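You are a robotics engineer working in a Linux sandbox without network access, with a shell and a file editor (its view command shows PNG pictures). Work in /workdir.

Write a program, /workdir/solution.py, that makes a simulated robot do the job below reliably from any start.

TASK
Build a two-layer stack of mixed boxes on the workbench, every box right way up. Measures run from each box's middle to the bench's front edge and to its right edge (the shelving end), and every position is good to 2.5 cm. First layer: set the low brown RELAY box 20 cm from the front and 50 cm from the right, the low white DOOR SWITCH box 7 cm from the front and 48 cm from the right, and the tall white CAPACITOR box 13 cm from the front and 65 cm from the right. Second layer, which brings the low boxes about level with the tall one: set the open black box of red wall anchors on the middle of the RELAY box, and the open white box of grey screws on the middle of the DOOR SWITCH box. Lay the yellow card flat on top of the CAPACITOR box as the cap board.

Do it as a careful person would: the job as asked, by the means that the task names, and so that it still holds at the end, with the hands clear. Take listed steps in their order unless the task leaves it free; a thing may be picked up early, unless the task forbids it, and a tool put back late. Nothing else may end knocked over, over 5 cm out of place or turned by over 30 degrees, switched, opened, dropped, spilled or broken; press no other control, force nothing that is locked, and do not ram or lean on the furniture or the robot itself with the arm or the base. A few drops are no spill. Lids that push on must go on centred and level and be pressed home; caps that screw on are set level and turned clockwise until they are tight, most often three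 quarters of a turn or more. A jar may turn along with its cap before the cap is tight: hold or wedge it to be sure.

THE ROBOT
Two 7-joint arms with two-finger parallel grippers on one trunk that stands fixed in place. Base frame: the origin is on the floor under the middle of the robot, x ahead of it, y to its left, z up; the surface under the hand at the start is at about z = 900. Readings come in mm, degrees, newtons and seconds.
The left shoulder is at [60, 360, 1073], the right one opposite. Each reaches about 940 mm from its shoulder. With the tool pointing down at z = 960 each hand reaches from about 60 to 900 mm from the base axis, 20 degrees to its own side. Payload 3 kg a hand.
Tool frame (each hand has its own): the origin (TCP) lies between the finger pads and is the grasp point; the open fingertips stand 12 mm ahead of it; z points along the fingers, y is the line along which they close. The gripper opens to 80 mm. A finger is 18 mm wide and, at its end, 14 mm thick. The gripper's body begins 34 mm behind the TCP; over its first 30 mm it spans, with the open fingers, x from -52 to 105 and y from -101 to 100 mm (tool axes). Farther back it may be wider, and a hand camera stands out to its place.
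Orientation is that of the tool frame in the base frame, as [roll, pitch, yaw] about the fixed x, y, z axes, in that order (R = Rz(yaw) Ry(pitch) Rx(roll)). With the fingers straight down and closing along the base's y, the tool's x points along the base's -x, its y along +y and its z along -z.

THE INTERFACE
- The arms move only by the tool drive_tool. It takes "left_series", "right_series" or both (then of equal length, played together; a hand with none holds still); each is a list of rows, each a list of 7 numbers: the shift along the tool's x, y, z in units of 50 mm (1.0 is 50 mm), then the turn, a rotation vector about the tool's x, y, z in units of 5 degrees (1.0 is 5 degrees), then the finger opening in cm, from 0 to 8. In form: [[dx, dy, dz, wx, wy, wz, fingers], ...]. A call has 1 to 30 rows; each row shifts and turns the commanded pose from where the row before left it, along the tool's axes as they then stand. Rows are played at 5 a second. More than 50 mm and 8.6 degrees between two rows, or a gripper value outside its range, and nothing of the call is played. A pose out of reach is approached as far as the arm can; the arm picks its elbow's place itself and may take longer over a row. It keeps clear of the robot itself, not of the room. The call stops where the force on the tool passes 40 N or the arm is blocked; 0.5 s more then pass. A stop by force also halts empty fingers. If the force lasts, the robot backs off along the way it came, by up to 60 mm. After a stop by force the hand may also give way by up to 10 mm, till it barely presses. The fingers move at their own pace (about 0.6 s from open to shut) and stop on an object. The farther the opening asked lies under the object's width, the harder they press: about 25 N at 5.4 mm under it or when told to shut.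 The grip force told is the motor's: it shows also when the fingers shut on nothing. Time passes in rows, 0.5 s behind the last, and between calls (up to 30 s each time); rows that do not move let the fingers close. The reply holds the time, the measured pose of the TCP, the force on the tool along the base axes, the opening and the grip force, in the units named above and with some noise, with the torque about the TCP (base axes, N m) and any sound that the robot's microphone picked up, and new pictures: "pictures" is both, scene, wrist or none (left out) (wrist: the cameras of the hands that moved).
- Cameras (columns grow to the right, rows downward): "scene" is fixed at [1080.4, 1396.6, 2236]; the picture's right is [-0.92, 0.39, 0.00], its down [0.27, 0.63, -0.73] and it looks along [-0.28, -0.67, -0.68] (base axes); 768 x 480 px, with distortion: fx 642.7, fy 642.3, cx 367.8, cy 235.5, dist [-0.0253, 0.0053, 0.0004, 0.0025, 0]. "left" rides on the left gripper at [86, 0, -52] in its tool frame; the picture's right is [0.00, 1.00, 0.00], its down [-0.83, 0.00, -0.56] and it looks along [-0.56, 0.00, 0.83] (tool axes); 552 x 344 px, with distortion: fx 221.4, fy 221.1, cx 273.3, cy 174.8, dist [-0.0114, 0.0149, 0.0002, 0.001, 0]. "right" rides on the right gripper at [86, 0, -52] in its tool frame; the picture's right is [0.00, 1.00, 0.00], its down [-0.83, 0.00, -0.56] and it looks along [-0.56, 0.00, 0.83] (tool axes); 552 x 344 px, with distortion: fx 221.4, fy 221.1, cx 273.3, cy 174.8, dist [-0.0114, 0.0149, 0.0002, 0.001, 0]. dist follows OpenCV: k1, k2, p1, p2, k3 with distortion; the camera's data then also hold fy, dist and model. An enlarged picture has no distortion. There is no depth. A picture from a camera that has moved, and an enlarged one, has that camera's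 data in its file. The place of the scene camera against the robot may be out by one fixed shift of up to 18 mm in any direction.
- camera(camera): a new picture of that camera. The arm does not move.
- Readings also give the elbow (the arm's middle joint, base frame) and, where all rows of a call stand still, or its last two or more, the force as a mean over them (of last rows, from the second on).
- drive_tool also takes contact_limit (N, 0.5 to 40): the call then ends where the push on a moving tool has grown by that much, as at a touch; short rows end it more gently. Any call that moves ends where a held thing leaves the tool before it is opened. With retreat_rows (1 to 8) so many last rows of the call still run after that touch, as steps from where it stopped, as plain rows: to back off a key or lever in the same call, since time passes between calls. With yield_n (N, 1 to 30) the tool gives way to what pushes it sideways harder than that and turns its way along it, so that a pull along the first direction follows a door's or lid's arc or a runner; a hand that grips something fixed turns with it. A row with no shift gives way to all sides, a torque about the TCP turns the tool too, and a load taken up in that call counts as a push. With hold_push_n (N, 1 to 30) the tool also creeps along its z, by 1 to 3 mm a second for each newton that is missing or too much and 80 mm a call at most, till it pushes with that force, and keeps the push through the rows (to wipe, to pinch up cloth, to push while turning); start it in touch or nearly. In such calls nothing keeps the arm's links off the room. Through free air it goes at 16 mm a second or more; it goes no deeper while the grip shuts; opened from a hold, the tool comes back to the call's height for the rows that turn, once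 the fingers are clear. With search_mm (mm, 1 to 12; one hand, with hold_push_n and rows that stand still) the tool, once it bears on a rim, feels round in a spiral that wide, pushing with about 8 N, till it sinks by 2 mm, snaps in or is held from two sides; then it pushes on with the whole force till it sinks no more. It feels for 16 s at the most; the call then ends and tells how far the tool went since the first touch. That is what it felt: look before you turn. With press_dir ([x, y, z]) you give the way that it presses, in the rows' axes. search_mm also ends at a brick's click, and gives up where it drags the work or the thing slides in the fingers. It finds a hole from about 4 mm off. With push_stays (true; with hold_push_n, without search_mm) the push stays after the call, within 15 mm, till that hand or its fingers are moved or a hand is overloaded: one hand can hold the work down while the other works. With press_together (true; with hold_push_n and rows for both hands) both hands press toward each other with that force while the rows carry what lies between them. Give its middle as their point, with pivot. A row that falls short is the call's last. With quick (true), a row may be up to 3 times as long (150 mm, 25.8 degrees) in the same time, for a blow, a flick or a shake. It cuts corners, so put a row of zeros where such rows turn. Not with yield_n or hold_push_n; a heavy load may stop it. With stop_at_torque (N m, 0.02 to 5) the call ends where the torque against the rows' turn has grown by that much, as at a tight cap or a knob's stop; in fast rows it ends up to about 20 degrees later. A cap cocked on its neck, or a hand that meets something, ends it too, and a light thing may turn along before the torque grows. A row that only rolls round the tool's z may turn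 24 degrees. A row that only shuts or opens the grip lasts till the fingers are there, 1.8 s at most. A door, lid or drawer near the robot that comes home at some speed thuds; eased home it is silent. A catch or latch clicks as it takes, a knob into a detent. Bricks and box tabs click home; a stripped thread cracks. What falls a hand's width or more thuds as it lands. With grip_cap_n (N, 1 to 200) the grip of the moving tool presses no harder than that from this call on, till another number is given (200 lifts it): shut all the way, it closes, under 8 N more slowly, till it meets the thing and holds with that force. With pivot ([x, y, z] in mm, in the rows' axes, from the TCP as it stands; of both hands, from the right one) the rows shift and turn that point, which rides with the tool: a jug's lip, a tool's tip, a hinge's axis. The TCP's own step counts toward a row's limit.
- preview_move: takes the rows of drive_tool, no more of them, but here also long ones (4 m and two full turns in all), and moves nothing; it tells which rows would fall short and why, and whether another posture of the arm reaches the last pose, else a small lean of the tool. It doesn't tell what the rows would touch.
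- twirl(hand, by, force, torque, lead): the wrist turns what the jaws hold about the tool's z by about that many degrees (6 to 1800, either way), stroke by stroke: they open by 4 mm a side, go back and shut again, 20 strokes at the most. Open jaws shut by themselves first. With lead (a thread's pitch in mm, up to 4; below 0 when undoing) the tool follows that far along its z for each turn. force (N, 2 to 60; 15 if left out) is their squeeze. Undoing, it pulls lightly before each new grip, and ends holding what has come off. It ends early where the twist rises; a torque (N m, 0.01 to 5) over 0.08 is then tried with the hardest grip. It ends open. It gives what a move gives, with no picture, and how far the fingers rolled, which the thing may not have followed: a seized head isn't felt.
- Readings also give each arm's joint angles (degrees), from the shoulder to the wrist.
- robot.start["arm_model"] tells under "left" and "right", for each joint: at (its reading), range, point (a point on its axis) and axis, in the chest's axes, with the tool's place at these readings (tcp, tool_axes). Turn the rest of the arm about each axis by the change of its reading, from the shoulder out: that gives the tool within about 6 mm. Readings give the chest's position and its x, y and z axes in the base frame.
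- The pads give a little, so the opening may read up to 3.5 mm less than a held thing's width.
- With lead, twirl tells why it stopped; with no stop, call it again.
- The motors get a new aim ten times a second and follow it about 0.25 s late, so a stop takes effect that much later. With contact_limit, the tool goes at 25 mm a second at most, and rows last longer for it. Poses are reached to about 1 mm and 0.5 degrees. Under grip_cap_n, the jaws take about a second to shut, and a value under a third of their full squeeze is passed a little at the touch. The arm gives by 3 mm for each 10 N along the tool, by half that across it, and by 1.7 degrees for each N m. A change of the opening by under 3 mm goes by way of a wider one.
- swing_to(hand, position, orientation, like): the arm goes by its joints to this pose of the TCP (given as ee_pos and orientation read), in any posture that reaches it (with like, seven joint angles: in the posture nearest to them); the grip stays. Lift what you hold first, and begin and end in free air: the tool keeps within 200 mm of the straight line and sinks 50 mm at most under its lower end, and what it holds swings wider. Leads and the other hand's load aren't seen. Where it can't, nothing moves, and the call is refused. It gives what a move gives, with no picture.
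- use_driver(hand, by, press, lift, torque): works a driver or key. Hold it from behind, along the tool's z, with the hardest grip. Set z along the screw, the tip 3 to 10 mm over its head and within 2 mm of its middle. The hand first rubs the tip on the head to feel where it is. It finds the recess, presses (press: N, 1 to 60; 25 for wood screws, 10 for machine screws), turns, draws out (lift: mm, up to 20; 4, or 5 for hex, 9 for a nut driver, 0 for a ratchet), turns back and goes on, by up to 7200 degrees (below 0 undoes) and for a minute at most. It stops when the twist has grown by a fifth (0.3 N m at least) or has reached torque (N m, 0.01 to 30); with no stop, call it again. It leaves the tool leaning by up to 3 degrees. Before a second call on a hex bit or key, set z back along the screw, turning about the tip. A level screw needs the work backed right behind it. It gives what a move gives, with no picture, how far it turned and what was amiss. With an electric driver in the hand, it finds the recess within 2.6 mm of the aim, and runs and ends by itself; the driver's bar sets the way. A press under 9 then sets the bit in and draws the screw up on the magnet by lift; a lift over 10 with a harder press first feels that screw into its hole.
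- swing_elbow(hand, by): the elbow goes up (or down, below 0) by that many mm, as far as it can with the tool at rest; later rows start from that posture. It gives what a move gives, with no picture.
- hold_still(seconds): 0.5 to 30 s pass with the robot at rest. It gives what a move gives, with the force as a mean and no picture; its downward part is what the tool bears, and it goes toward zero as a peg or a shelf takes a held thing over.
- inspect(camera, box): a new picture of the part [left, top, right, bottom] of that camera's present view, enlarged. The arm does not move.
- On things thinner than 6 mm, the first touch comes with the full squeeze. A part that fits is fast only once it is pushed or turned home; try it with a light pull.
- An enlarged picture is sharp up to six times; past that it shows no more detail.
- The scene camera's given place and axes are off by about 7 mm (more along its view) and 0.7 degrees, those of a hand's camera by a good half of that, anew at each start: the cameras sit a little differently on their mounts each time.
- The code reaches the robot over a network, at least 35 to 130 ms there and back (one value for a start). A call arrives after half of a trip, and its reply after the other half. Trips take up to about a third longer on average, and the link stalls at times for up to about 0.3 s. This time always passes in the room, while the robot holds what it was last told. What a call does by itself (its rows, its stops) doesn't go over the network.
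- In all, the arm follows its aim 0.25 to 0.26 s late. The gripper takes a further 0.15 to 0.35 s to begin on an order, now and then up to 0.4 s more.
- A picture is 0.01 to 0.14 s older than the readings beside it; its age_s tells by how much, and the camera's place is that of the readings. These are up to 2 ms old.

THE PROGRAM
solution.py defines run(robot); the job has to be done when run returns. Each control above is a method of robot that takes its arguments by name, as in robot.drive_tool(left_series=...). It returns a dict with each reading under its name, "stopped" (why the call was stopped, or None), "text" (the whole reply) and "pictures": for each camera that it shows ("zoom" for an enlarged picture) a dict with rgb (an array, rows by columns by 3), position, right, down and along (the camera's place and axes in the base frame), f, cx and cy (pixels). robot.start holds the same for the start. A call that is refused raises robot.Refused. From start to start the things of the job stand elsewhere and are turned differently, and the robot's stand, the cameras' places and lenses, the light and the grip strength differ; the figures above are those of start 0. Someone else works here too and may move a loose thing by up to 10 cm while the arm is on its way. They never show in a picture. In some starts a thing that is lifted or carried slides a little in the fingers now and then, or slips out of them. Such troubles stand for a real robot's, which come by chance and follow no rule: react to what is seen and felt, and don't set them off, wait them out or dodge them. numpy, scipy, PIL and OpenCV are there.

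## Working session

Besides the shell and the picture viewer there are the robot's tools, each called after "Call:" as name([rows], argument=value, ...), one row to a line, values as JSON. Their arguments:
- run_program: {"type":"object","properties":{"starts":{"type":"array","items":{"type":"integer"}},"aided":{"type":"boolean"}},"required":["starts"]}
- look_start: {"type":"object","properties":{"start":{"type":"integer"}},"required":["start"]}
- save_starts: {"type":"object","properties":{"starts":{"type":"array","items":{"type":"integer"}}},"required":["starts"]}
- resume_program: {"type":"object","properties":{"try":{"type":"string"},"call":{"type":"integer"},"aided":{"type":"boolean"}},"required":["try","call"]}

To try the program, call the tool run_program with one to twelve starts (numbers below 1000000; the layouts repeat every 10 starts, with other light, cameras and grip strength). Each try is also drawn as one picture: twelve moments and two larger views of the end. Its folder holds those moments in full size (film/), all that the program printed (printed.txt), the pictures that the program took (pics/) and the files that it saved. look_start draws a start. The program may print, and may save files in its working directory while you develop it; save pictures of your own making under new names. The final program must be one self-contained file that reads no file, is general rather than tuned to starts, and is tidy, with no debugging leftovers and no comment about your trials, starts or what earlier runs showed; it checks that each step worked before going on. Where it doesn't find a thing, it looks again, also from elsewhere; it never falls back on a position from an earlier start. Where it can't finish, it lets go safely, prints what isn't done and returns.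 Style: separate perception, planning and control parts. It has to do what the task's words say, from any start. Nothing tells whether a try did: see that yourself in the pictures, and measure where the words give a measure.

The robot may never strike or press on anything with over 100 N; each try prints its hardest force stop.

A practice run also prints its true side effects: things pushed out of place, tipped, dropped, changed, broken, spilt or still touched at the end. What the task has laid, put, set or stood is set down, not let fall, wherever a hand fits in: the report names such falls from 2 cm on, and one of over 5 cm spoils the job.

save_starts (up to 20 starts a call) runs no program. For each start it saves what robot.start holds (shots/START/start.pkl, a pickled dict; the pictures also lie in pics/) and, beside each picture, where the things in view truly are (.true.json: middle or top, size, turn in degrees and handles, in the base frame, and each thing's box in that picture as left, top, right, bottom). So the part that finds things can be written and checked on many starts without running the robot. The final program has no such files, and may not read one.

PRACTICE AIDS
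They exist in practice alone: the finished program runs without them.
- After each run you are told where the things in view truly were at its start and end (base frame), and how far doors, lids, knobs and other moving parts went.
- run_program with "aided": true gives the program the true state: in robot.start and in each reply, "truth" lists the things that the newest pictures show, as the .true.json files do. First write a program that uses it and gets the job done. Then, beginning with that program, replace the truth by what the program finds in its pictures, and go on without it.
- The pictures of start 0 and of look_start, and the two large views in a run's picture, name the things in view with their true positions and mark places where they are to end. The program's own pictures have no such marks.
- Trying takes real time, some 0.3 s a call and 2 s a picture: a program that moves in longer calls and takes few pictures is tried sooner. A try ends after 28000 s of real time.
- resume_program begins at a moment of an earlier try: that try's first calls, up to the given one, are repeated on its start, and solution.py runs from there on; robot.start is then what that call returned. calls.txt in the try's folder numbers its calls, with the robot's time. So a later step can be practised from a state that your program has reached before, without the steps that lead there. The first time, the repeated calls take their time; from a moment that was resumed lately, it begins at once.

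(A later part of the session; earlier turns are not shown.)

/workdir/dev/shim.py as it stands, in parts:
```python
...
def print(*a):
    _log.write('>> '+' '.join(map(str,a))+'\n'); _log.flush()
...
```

```bash
cd /workdir; for d in $(ls -d runs/* | tail -10); do echo "== $d"; grep -h '^>>\|SOUND\|fall short' $d/log.txt | cut -c1-260; done
```

```text
== runs/005_start0
>> RELAY box: no way found
>> RELAY box: no way found
>> RELAY box: no way found
>> RELAY box: no way found
>> RELAY box: no way found
>> RELAY box: no way found
>> RELAY box: no way found
>> box of wall anchors: no way found
>> box of wall anchors: no way found
>> box of wall anchors: no way found
>> box of wall anchors: no way found
>> box of wall anchors: no way found
>> box of wall anchors: no way found
>> box of wall anchors: no way found
>> {'RELAY box': inf, 'DOOR SWITCH box': 2.2, 'CAPACITOR box': 3.2, 'box of wall anchors': inf, 'box of screws': 1.0, 'yellow card': 2.0}
>> real 308 cpu 4
== runs/005_start1
>> RELAY box: no way found
>> RELAY box: no way found
>> RELAY box: no way found
>> RELAY box: no way found
>> RELAY box: no way found
>> RELAY box: no way found
>> box of wall anchors: no way found
>> box of wall anchors: no way found
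>> box of wall anchors: no way found
>> box of wall anchors: no way found
>> box of wall anchors: no way found
>> box of wall anchors: no way found
>> {'RELAY box': 3.2, 'DOOR SWITCH box': 2.2, 'CAPACITOR box': 3.2, 'box of wall anchors': 2.0, 'box of screws': 1.0, 'yellow card': 1.0}
>> real 410 cpu 9
== runs/005_start2
>> RELAY box: no way found
>> box of wall anchors: the fingers missed the box of wall anchors
>> RELAY box: no way found
>> RELAY box: no way found
>> RELAY box: no way found
>> box of wall anchors: no way found
>> {'RELAY box': 3.0, 'DOOR SWITCH box': 2.0, 'CAPACITOR box': 4.1, 'box of wall anchors': 1.0, 'box of screws': 1.0, 'yellow card': 2.2}
>> real 418 cpu 4
== runs/005_start3
>> RELAY box: no way found
>> RELAY box: no way found
>> RELAY box: no way found
>> RELAY box: no way found
>> RELAY box: no way found
>> RELAY box: no way found
>> RELAY box: no way found
>> box of wall anchors: no way found
>> box of wall anchors: no way found
>> box of wall anchors: no way found
>> box of wall anchors: no way found
>> box of wall anchors: no way found
>> box of wall anchors: no way found
>> box of wall anchors: no way found
159 drive_tool t=213.5 l[22] [574.2,405.7,1046.4] [179.7,-0.1,142.1] F[0.3,-0.3,-1.1] w66.9 lim= stopped in row 11 (left hand): the held thing left the tool; the commanded pose is now the measured one SOUND heard: thud
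>> yellow card: stopped in row 11 (left hand): the held thing left the tool; the commanded pose is now the measured one
>> yellow card: no way found
>> yellow card: no way found
>> yellow card: no way found
>> yellow card: no way found
>> yellow card: no way found
>> yellow card: no way found
>> {'RELAY box': inf, 'DOOR SWITCH box': 1.0, 'CAPACITOR box': 5.0, 'box of wall anchors': inf, 'box of screws': 2.0, 'yellow card': inf}
>> real 386 cpu 8
== runs/005_start4
>> {'RELAY box': 4.1, 'DOOR SWITCH box': 2.8, 'CAPACITOR box': 3.6, 'box of wall anchors': 0.0, 'box of screws': 2.0, 'yellow card': 1.4}
>> real 276 cpu 2
== runs/005_start5
>> RELAY box: no way found
>> RELAY box: no way found
>> RELAY box: no way found
>> RELAY box: no way found
>> RELAY box: no way found
>> RELAY box: no way found
>> RELAY box: no way found
>> box of wall anchors: no way found
>> box of wall anchors: no way found
>> box of wall anchors: no way found
>> box of wall anchors: no way found
>> box of screws: stopped in row 6 (right hand): the held thing left the tool; the commanded pose is now the measured one
>> box of wall anchors: no way found
>> box of wall anchors: no way found
>> {'RELAY box': inf, 'DOOR SWITCH box': 1.4, 'CAPACITOR box': 3.2, 'box of wall anchors': inf, 'box of screws': 1.0, 'yellow card': 1.0}
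>> real 374 cpu 5
== runs/005_start6
>> RELAY box: no way found
>> RELAY box: no way found
>> RELAY box: no way found
>> RELAY box: no way found
>> RELAY box: no way found
>> RELAY box: no way found
>> RELAY box: no way found
>> box of wall anchors: no way found
>> box of wall anchors: no way found
>> box of wall anchors: no way found
>> box of wall anchors: no way found
>> box of wall anchors: no way found
>> box of wall anchors: no way found
>> box of wall anchors: no way found
159 drive_tool t=218.4 l[19] [610.0,284.6,1043.5] [179.9,0.2,-152.3] F[0.0,-0.7,-0.7] w66.8 lim= stopped in row 13 (left hand): the held thing left the tool; the commanded pose is now the measured one SOUND heard: thud
>> yellow card: stopped in row 13 (left hand): the held thing left the tool; the commanded pose is now the measured one
>> yellow card: stopped in row 8 (left hand): the held thing left the tool; the commanded pose is now the measured one
>> {'RELAY box': inf, 'DOOR SWITCH box': 2.8, 'CAPACITOR box': 3.2, 'box of wall anchors': inf, 'box of screws': 2.0, 'yellow card': 1.4}
>> real 387 cpu 4
== runs/005_start7
>> RELAY box: no way found
>> RELAY box: no way found
>> RELAY box: no way found
>> RELAY box: no way found
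>> RELAY box: no way found
>> RELAY box: no way found
>> RELAY box: no way found
>> DOOR SWITCH box: the DOOR SWITCH box is no longer where it was
>> box of wall anchors: no way found
>> box of wall anchors: no way found
>> box of wall anchors: no way found
>> box of wall anchors: no way found
>> box of wall anchors: no way found
>> box of wall anchors: no way found
>> box of wall anchors: no way found
172 drive_tool t=241.7 l[18] [662.6,463.3,1042.1] [179.9,0.0,98.4] F[-0.5,0.6,0.4] w67.9 lim= stopped in row 4 (left hand): the held thing left the tool; the commanded pose is now the measured one SOUND heard: thud
>> yellow card: stopped in row 4 (left hand): the held thing left the tool; the commanded pose is now the measured one
>> {'RELAY box': inf, 'DOOR SWITCH box': 2.0, 'CAPACITOR box': 4.1, 'box of wall anchors': inf, 'box of screws': 2.8, 'yellow card': 0.0}
>> real 391 cpu 4
== runs/005_start8
>> box of wall anchors: stopped in row 8 (left hand): the held thing left the tool; the commanded pose is now the measured one
>> box of screws: stopped in row 10 (right hand): the held thing left the tool; the commanded pose is now the measured one
>> yellow card: stopped in row 9 (left hand): the held thing left the tool; the commanded pose is now the measured one
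>> {'RELAY box': 7.1, 'DOOR SWITCH box': 1.0, 'CAPACITOR box': 3.6, 'box of wall anchors': 2.8, 'box of screws': 2.2, 'yellow card': 1.0}
>> real 470 cpu 6
== runs/005_start9
>> {'RELAY box': 4.0, 'DOOR SWITCH box': 2.2, 'CAPACITOR box': 4.2, 'box of wall anchors': 2.0, 'box of screws': 1.0, 'yellow card': 0.0}
>> real 270 cpu 2
```

```bash
cd /workdir; for s in 3 5 6 7 8; do echo "== $s"; awk '/left the tool/ && !/^>>/ {print p2; print p1; print; f=2; next} f>0 && /TRUE/ && !/parts box/ {print; f=0} {if($0~/drive_tool/){p2=p1;p1=$0}}' runs/005_start$s/log.txt | sed 's/; the commanded.*one//; s/ lim= / /; s/drive_tool //' | cut -c1-170; done; echo; grep -n -B7 -A3 'no longer' runs/005_start7/log.txt | cut -c1-200 | sed 's/F\[[^]]*\]//g'; grep -n -B12 'missed' runs/005_start2/log.txt | cut -c1-170
```

```text
== 3
157 t=208.4 l[3] [581.3,625.2,912.3] [-179.9,-0.1,115.3] F[-0.4,0.3,0.7] w75.1 
158 t=210.8 l[9] [583.2,623.3,1045.6] [-179.9,-0.1,114.8] F[-0.2,-1.8,-0.9] w75.1 
159 t=213.5 l[22] [574.2,405.7,1046.4] [179.7,-0.1,142.1] F[0.3,-0.3,-1.1] w66.9 stopped in row 11 (left hand): the held thing left the tool SOUND heard: thud
   TRUE index card127.0 ([562.0, 395.0, 901.0], 142.0, 0)
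== 5
140 t=181.6 r[1] [694.9,-359.2,939.7] [-179.9,0.1,-179.8] F[0.5,-0.2,0.2] w80.0 lim=4 
141 t=183.1 r[3] [694.5,-359.2,938.7] [-179.9,0.2,179.8] F[0.5,-0.1,-0.5] w67.0 
142 t=185.2 r[6] [695.0,-359.5,1021.6] [-179.9,0.1,179.8] F[0.3,0.9,-0.4] w55.7 stopped in row 6 (right hand): the held thing left the tool
   TRUE box of wood screws112.0 ([697.0, -358.0, 1010.0], 0.0, 0)
== 6
157 t=212.9 l[3] [669.4,538.9,912.3] [180.0,0.1,-110.8] F[0.2,0.0,0.0] w75.0 
158 t=215.3 l[9] [668.5,539.0,1043.0] [180.0,0.1,-110.8] F[0.1,0.6,-0.3] w75.0 
159 t=218.4 l[19] [610.0,284.6,1043.5] [179.9,0.2,-152.3] F[0.0,-0.7,-0.7] w66.8 stopped in row 13 (left hand): the held thing left the tool SOUND heard: thud
   TRUE index card127.0 ([613.0, 291.0, 901.0], 29.0, 0)
176 t=239.1 l[3] [613.3,291.5,912.2] [-180.0,0.0,-151.0] F[-0.6,0.6,0.7] w75.0 
177 t=241.5 l[9] [613.7,290.6,1044.0] [180.0,0.0,-151.1] F[0.8,0.6,0.8] w75.0 
178 t=243.8 l[8] [573.9,133.4,1044.6] [179.9,-0.5,-176.5] F[-0.8,-0.4,0.3] w67.2 stopped in row 8 (left hand): the held thing left the tool
   TRUE index card127.0 ([578.0, 151.0, 1011.0], 6.0, 0)
== 7
170 t=237.9 l[3] [676.1,513.9,912.2] [180.0,-0.1,85.9] F[0.6,1.0,0.0] w74.3 
171 t=240.3 l[9] [676.6,514.5,1041.8] [180.0,-0.1,85.9] F[0.8,-0.4,0.3] w74.3 
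172 t=241.7 l[18] [662.6,463.3,1042.1] [179.9,0.0,98.4] F[-0.5,0.6,0.4] w67.9 stopped in row 4 (left hand): the held thing left the tool SOUND heard: thud
   TRUE index card127.0 ([692.0, 472.0, 901.0], 97.0, 0)
== 8
135 t=191.3 l[1] [795.0,82.3,942.8] [-179.9,-20.2,0.1] F[0.5,-0.1,-1.1] w80.4 lim=4 
136 t=192.9 l[3] [794.9,82.2,942.9] [-179.9,-20.3,0.0] F[-2.9,1.5,2.0] w67.0 
137 t=195.0 l[8] [794.6,84.1,1034.4] [-179.8,-20.1,0.0] F[-0.9,0.1,0.3] w56.0 stopped in row 8 (left hand): the held thing left the tool
   TRUE box of wall anchors112.0 ([797.0, 82.0, 1040.0], 0.0, 0)
178 t=250.0 r[1] [753.1,-403.0,939.0] [179.9,0.0,179.7] F[-0.2,-0.6,1.1] w80.0 lim=4 
179 t=251.6 r[3] [753.0,-403.1,939.1] [179.9,0.1,179.7] F[-2.9,-1.1,5.2] w66.7 
180 t=254.3 r[10] [751.8,-403.1,1085.0] [179.9,0.0,179.7] F[-0.9,0.6,0.4] w55.9 stopped in row 10 (right hand): the held thing left the tool
   TRUE box of wood screws112.0 ([753.0, -404.0, 1081.0], 0.0, 0)
219 t=305.7 l[7] [574.5,398.9,912.5] [179.6,0.0,100.1] F[0.6,0.3,0.4] w80.0 lim=3 stopped in row 6 (left hand): the force on the tool changed by as much as was asked; the
220 t=307.3 l[3] [575.2,398.0,912.7] [179.6,0.0,100.1] F[0.1,0.4,1.3] w74.7 
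221 t=310.3 l[9] [575.5,398.9,1045.0] [179.9,0.2,100.1] F[0.8,-0.1,-0.7] w68.0 stopped in row 9 (left hand): the held thing left the tool
   TRUE index card127.0 ([577.0, 400.0, 902.0], 100.0, 0)

146-   TRUE parts box150.0 ([755.0, -40.0, 935.0], -90.0, 0)
147-   TRUE parts box190.0 ([517.0, -290.0, 930.0], -90.0, 0)
148-   TRUE parts box150.0 ([570.0, -700.0, 1078.0], -177.0, 0)
149-53 camera t=64.8 
150-   TRUE parts box150.0 ([755.0, -40.0, 935.0], -90.0, 0)
151-   TRUE parts box190.0 ([518.0, -295.0, 930.0], -90.0, 0)
152-   TRUE parts box150.0 ([570.0, -700.0, 1078.0], -177.0, 0)
153:>> DOOR SWITCH box: the DOOR SWITCH box is no longer where it was
154-54 drive_tool t=66.5 l[4] [510.8,-106.6,1099.2] [-180.0,20.0,90.1]  w69.9 r[4] [509.6,-350.3,1100.6] [-179.9,20.1,-90.0]  w70.0 lim= 
155-   TRUE parts box150.0 ([755.0, -40.0, 935.0], -90.0, 0)
156-   TRUE parts box190.0 ([519.0, -311.0, 930.0], -90.0, 0)
147-110 camera t=151.7 
148-111 camera t=151.7 
149-112 preview_move t=151.7 every row is in reach
150-113 drive_tool t=155.4 l[9] [739.7,170.3,1100.9] [179.9,-0.3,-179.6] F[1.0,-0.2,-0.1] w79.7 r[9] [430.8,-328.0,1232.0] [180.0,-12.2,179.6] F[0.3,0.9,0.2] w80.1 lim= 
151-114 drive_tool t=157.6 l[4] [740.7,168.6,1005.6] [179.9,-0.3,-179.6] F[0.0,-0.5,0.0] w79.7 lim= 
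152-115 camera t=157.6 
153-116 drive_tool t=158.7 l[2] [740.2,169.2,977.2] [179.9,-0.2,-179.6] F[-0.8,0.4,-0.6] w79.7 lim= 
154-   TRUE box of wall anchors112.0 ([801.0, 175.0, 926.0], 1.0, 0)
155-117 drive_tool t=159.6 l[1] [739.9,168.1,977.3] [179.9,-0.2,179.9] F[-0.5,0.3,0.6] w79.7 lim= 
156-118 drive_tool t=161.6 l[1] [739.7,167.6,940.5] [179.9,-0.3,179.9] F[0.2,0.4,-0.3] w79.7 lim=4 
157-119 drive_tool t=163.2 l[3] [739.6,167.5,940.6] [179.9,-0.3,179.9] F[0.0,-1.1,-0.9] w55.9 lim= 
158-120 drive_tool t=164.6 l[3] [739.5,167.5,940.6] [-179.9,0.2,179.9] F[0.3,0.3,-0.1] w80.0 lim= 
159:>> box of wall anchors: the fingers missed the box of wall anchors
```

```bash
cd /workdir; f(){ sed 's/; the commanded.*//; s/ lim= / /; s/drive_tool //' | grep -v 'parts box150\|camera t' | cut -c1-150; }; grep -A9 '^137 ' runs/005_start8/log.txt | f; grep -A7 '^180 ' runs/005_start8/log.txt | f;  grep -A7 '^142 ' runs/005_start5/log.txt | f; echo; grep -B9 -A12 '^52 ' runs/005_start7/log.txt | sed 's/F\[[^]]*\]//g' | f; grep 'TRUE box of wall' runs/005_start2/log.txt; grep -B3 -A2 'no way' runs/005_start3/log.txt | tail -8 | f
```

```text
137 t=195.0 l[8] [794.6,84.1,1034.4] [-179.8,-20.1,0.0] F[-0.9,0.1,0.3] w56.0 stopped in row 8 (left hand): the held thing left the tool
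138 t=196.7 l[3] [795.3,84.1,1034.8] [-179.9,-20.1,0.0] F[-0.4,-0.8,-0.3] w80.3 
139 t=197.8 l[3] [796.3,83.8,1079.8] [-179.9,-20.0,0.0] F[-0.5,0.0,-0.3] w80.3 
>> box of wall anchors: stopped in row 8 (left hand): the held thing left the tool
140 t=198.6 l[1] [796.1,83.0,1100.8] [-179.9,-20.0,0.0] F[-0.1,-0.8,0.0] w80.3 
141 t=202.2 l[15] [661.0,257.9,1218.9] [-180.0,12.0,89.8] F[0.3,-0.3,0.6] w80.3 r[15] [659.0,-201.2,1220.0] [180.0,12.0,-90.0] F[-0.2,0.1,-0.2] w80.0 
144 t=205.8 l[14] [520.2,400.8,1229.6] [-179.7,-12.1,-179.6] F[-0.2,0.0,-0.4] w80.3 r[14] [518.7,-331.6,1230.0] [179.8,-11.9,179.4] F[-0.9,-0.6,0.0] w
180 t=254.3 r[10] [751.8,-403.1,1085.0] [179.9,0.0,179.7] F[-0.9,0.6,0.4] w55.9 stopped in row 10 (right hand): the held thing left the tool
181 t=255.9 r[3] [752.1,-403.0,1085.7] [179.9,0.1,179.7] F[0.0,-0.1,0.8] w79.9 
182 t=257.1 r[3] [753.3,-403.3,1129.1] [179.9,0.1,179.7] F[0.7,-0.3,-0.9] w79.9 
142 t=185.2 r[6] [695.0,-359.5,1021.6] [-179.9,0.1,179.8] F[0.3,0.9,-0.4] w55.7 stopped in row 6 (right hand): the held thing left the tool
143 t=186.7 r[3] [695.0,-359.5,1021.7] [-179.9,0.1,179.8] F[-0.2,0.1,-0.7] w80.0 
144 t=187.8 r[3] [695.3,-359.9,1067.0] [-179.8,0.2,179.9] F[-0.4,-1.0,-0.1] w80.0 

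50 t=63.3 l[15] [510.7,-106.6,1100.5] [-180.0,20.0,89.9]  w69.9 r[15] [511.0,-350.6,1100.8] [-179.9,20.1,-89.7]  w70.0 
51 t=64.8 l[4] [509.6,-108.1,1010.2] [179.9,20.2,90.1]  w69.9 r[4] [509.9,-351.9,1010.0] [-179.9,20.2,-89.9]  w70.0 
   TRUE parts box190.0 ([515.0, -270.0, 930.0], -90.0, 0)
   TRUE parts box190.0 ([517.0, -290.0, 930.0], -90.0, 0)
   TRUE parts box190.0 ([518.0, -295.0, 930.0], -90.0, 0)
>> DOOR SWITCH box: the DOOR SWITCH box is no longer where it was
54 t=66.5 l[4] [510.8,-106.6,1099.2] [-180.0,20.0,90.1]  w69.9 r[4] [509.6,-350.3,1100.6] [-179.9,20.1,-90.0]  w70.0 
   TRUE parts box190.0 ([519.0, -311.0, 930.0], -90.0, 0)
   TRUE box of wall anchors112.0 ([740.0, 168.0, 926.0], 0.0, 0)
   TRUE box of wall anchors112.0 ([801.0, 175.0, 926.0], 1.0, 0)
   TRUE box of wall anchors112.0 ([803.0, 174.0, 1066.0], 1.0, 0)
   TRUE box of wall anchors112.0 ([644.0, -90.0, 1064.0], -90.0, 0)
   TRUE box of wall anchors112.0 ([644.0, -90.0, 1017.0], -90.0, 0)
   TRUE box of wall anchors112.0 ([644.0, -90.0, 996.0], -90.0, 0)
--
>> yellow card: no way found
199 t=268.8 l[14] [661.1,262.9,1220.9] [-179.8,12.1,90.4] F[-0.7,-0.3,-0.3] w79.6 r[14] [658.4,-199.9,1219.7] [179.9,11.8,-89.9] F[0.4,-0.8,-1.0] w80.
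```

```bash
cd /workdir; grep -n 'TRUE box of w' runs/005_start8/log.txt | cut -c1-90; grep -n '^137 \|^180 ' runs/005_start8/log.txt | cut -c1-30;  grep -n 'TRUE box of wood\|^142 \|^14[3-9] dr' runs/005_start5/log.txt | cut -c1-90; grep 'TRUE parts box1[69]' runs/005_start3/log.txt | tail -4; grep -c . runs/005_start3/log.txt;  grep -B2 'card: no way' runs/005_start3/log.txt | head -3 | cut -c1-200; python3 - <<'EOF'
import pickle,cv2,numpy as np
r=pickle.load(open('/workdir/runs/005_start8/rec.pkl','rb'))
print(len(r),[ (x['n'],x['cam']) for x in r if 125<x['n']<160])
EOF
```

```text
5:   TRUE box of wall anchors112.0 ([795.0, 83.0, 926.0], 0.0, 0)
6:   TRUE box of wood screws112.0 ([755.0, -403.0, 926.0], 0.0, 0)
189:   TRUE box of wall anchors112.0 ([797.0, 82.0, 1040.0], 0.0, 0)
191:   TRUE box of wall anchors112.0 ([699.0, -142.0, 1040.0], 0.0, 0)
193:   TRUE box of wall anchors112.0 ([697.0, -142.0, 1019.0], 0.0, 0)
195:   TRUE box of wall anchors112.0 ([699.0, -143.0, 996.0], 0.0, 0)
251:   TRUE box of wood screws112.0 ([753.0, -404.0, 1081.0], 0.0, 0)
255:   TRUE box of wood screws112.0 ([560.0, -160.0, 1079.0], 90.0, 0)
257:   TRUE box of wood screws112.0 ([559.0, -161.0, 1007.0], 90.0, 0)
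259:   TRUE box of wood screws112.0 ([561.0, -161.0, 986.0], 90.0, 0)
168:137 drive_tool t=195.0 l[8
220:180 drive_tool t=254.3 r[1
6:   TRUE box of wood screws112.0 ([694.0, -359.0, 926.0], 0.0, 0)
265:142 drive_tool t=185.2 r[6] [695.0,-359.5,1021.6] [-179.9,0.1,179.8] F[0.3,0.9,-0.4] w
267:143 drive_tool t=186.7 r[3] [695.0,-359.5,1021.7] [-179.9,0.1,179.8] F[-0.2,0.1,-0.7] 
270:144 drive_tool t=187.8 r[3] [695.3,-359.9,1067.0] [-179.8,0.2,179.9] F[-0.4,-1.0,-0.1]
274:145 drive_tool t=188.8 r[2] [695.0,-360.6,1100.1] [-179.8,0.2,179.8] F[-0.2,-0.2,-0.3]
277:146 drive_tool t=192.1 l[14] [657.6,257.5,1220.8] [179.8,12.0,89.9] F[-0.4,-0.1,0.3] w
281:149 drive_tool t=195.6 l[14] [518.0,397.8,1230.7] [-179.8,-12.0,-179.8] F[-0.2,0.4,0.1
312:   TRUE box of wood screws112.0 ([697.0, -358.0, 1010.0], 0.0, 0)
316:   TRUE box of wood screws112.0 ([508.0, -111.0, 1010.0], 89.0, 0)
318:   TRUE box of wood screws112.0 ([509.0, -111.0, 986.0], 89.0, 0)
   TRUE parts box190.0 ([496.0, -250.0, 930.0], -90.0, 0)
   TRUE parts box165.0 ([555.0, 280.0, 955.0], 0.0, 0)
   TRUE parts box190.0 ([511.0, -58.0, 930.0], -90.0, 0)
   TRUE parts box165.0 ([566.0, 114.0, 955.0], 0.0, 0)
444
   TRUE parts box150.0 ([800.0, -50.0, 935.0], -90.0, 0)
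   TRUE parts box150.0 ([570.0, -700.0, 1078.0], -177.0, 0)
>> yellow card: no way found
70 [(126, 'right'), (130, 'left'), (142, 'left'), (143, 'right'), (145, 'left'), (146, 'right'), (150, 'left')]
```

```bash
cd /workdir; cat > dev/data.py <<'EOF'
import pickle,cv2,numpy as np
def load(d):
    r=pickle.load(open(d+'/rec.pkl','rb'))
    for x in r: x['pic']['rgb']=cv2.imdecode(x['pic']['rgb'],1)
    return r
def surveys(r):
    out=[];i=0
    hi=lambda x: x['cam'] in('left','right') and x['read'][x['cam']+'_ee_pos'][2]>1190
    while i+3<len(r):
        if all(hi(x) for x in r[i:i+4]): out.append(r[i:i+4]); i+=4
        else: i+=1
    return out
def sheet(ims,cols,sc=1,out='/tmp/m0.png'):
    ims=[cv2.resize(i,None,fx=sc,fy=sc,interpolation=cv2.INTER_AREA) for i in ims]
    h=max(i.shape[0] for i in ims);w=max(i.shape[1] for i in ims)
    M=np.zeros((h*-(-len(ims)//cols),w*cols,3),np.uint8)
    for k,i in enumerate(ims): M[h*(k//cols):h*(k//cols)+i.shape[0],w*(k%cols):w*(k%cols)+i.shape[1]]=i
    cv2.imwrite(out,M[...,::-1])
EOF
cd dev; python3 -c "
from data import *
ims=[]
for s,k in((4,0),(4,-1),(8,0),(9,-1)):
    S=surveys(load(f'../runs/005_start{s}')); ims+=[x['pic']['rgb'] for x in S[k]]
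sheet(ims,4,0.8)"
```

```text
(no output)
```

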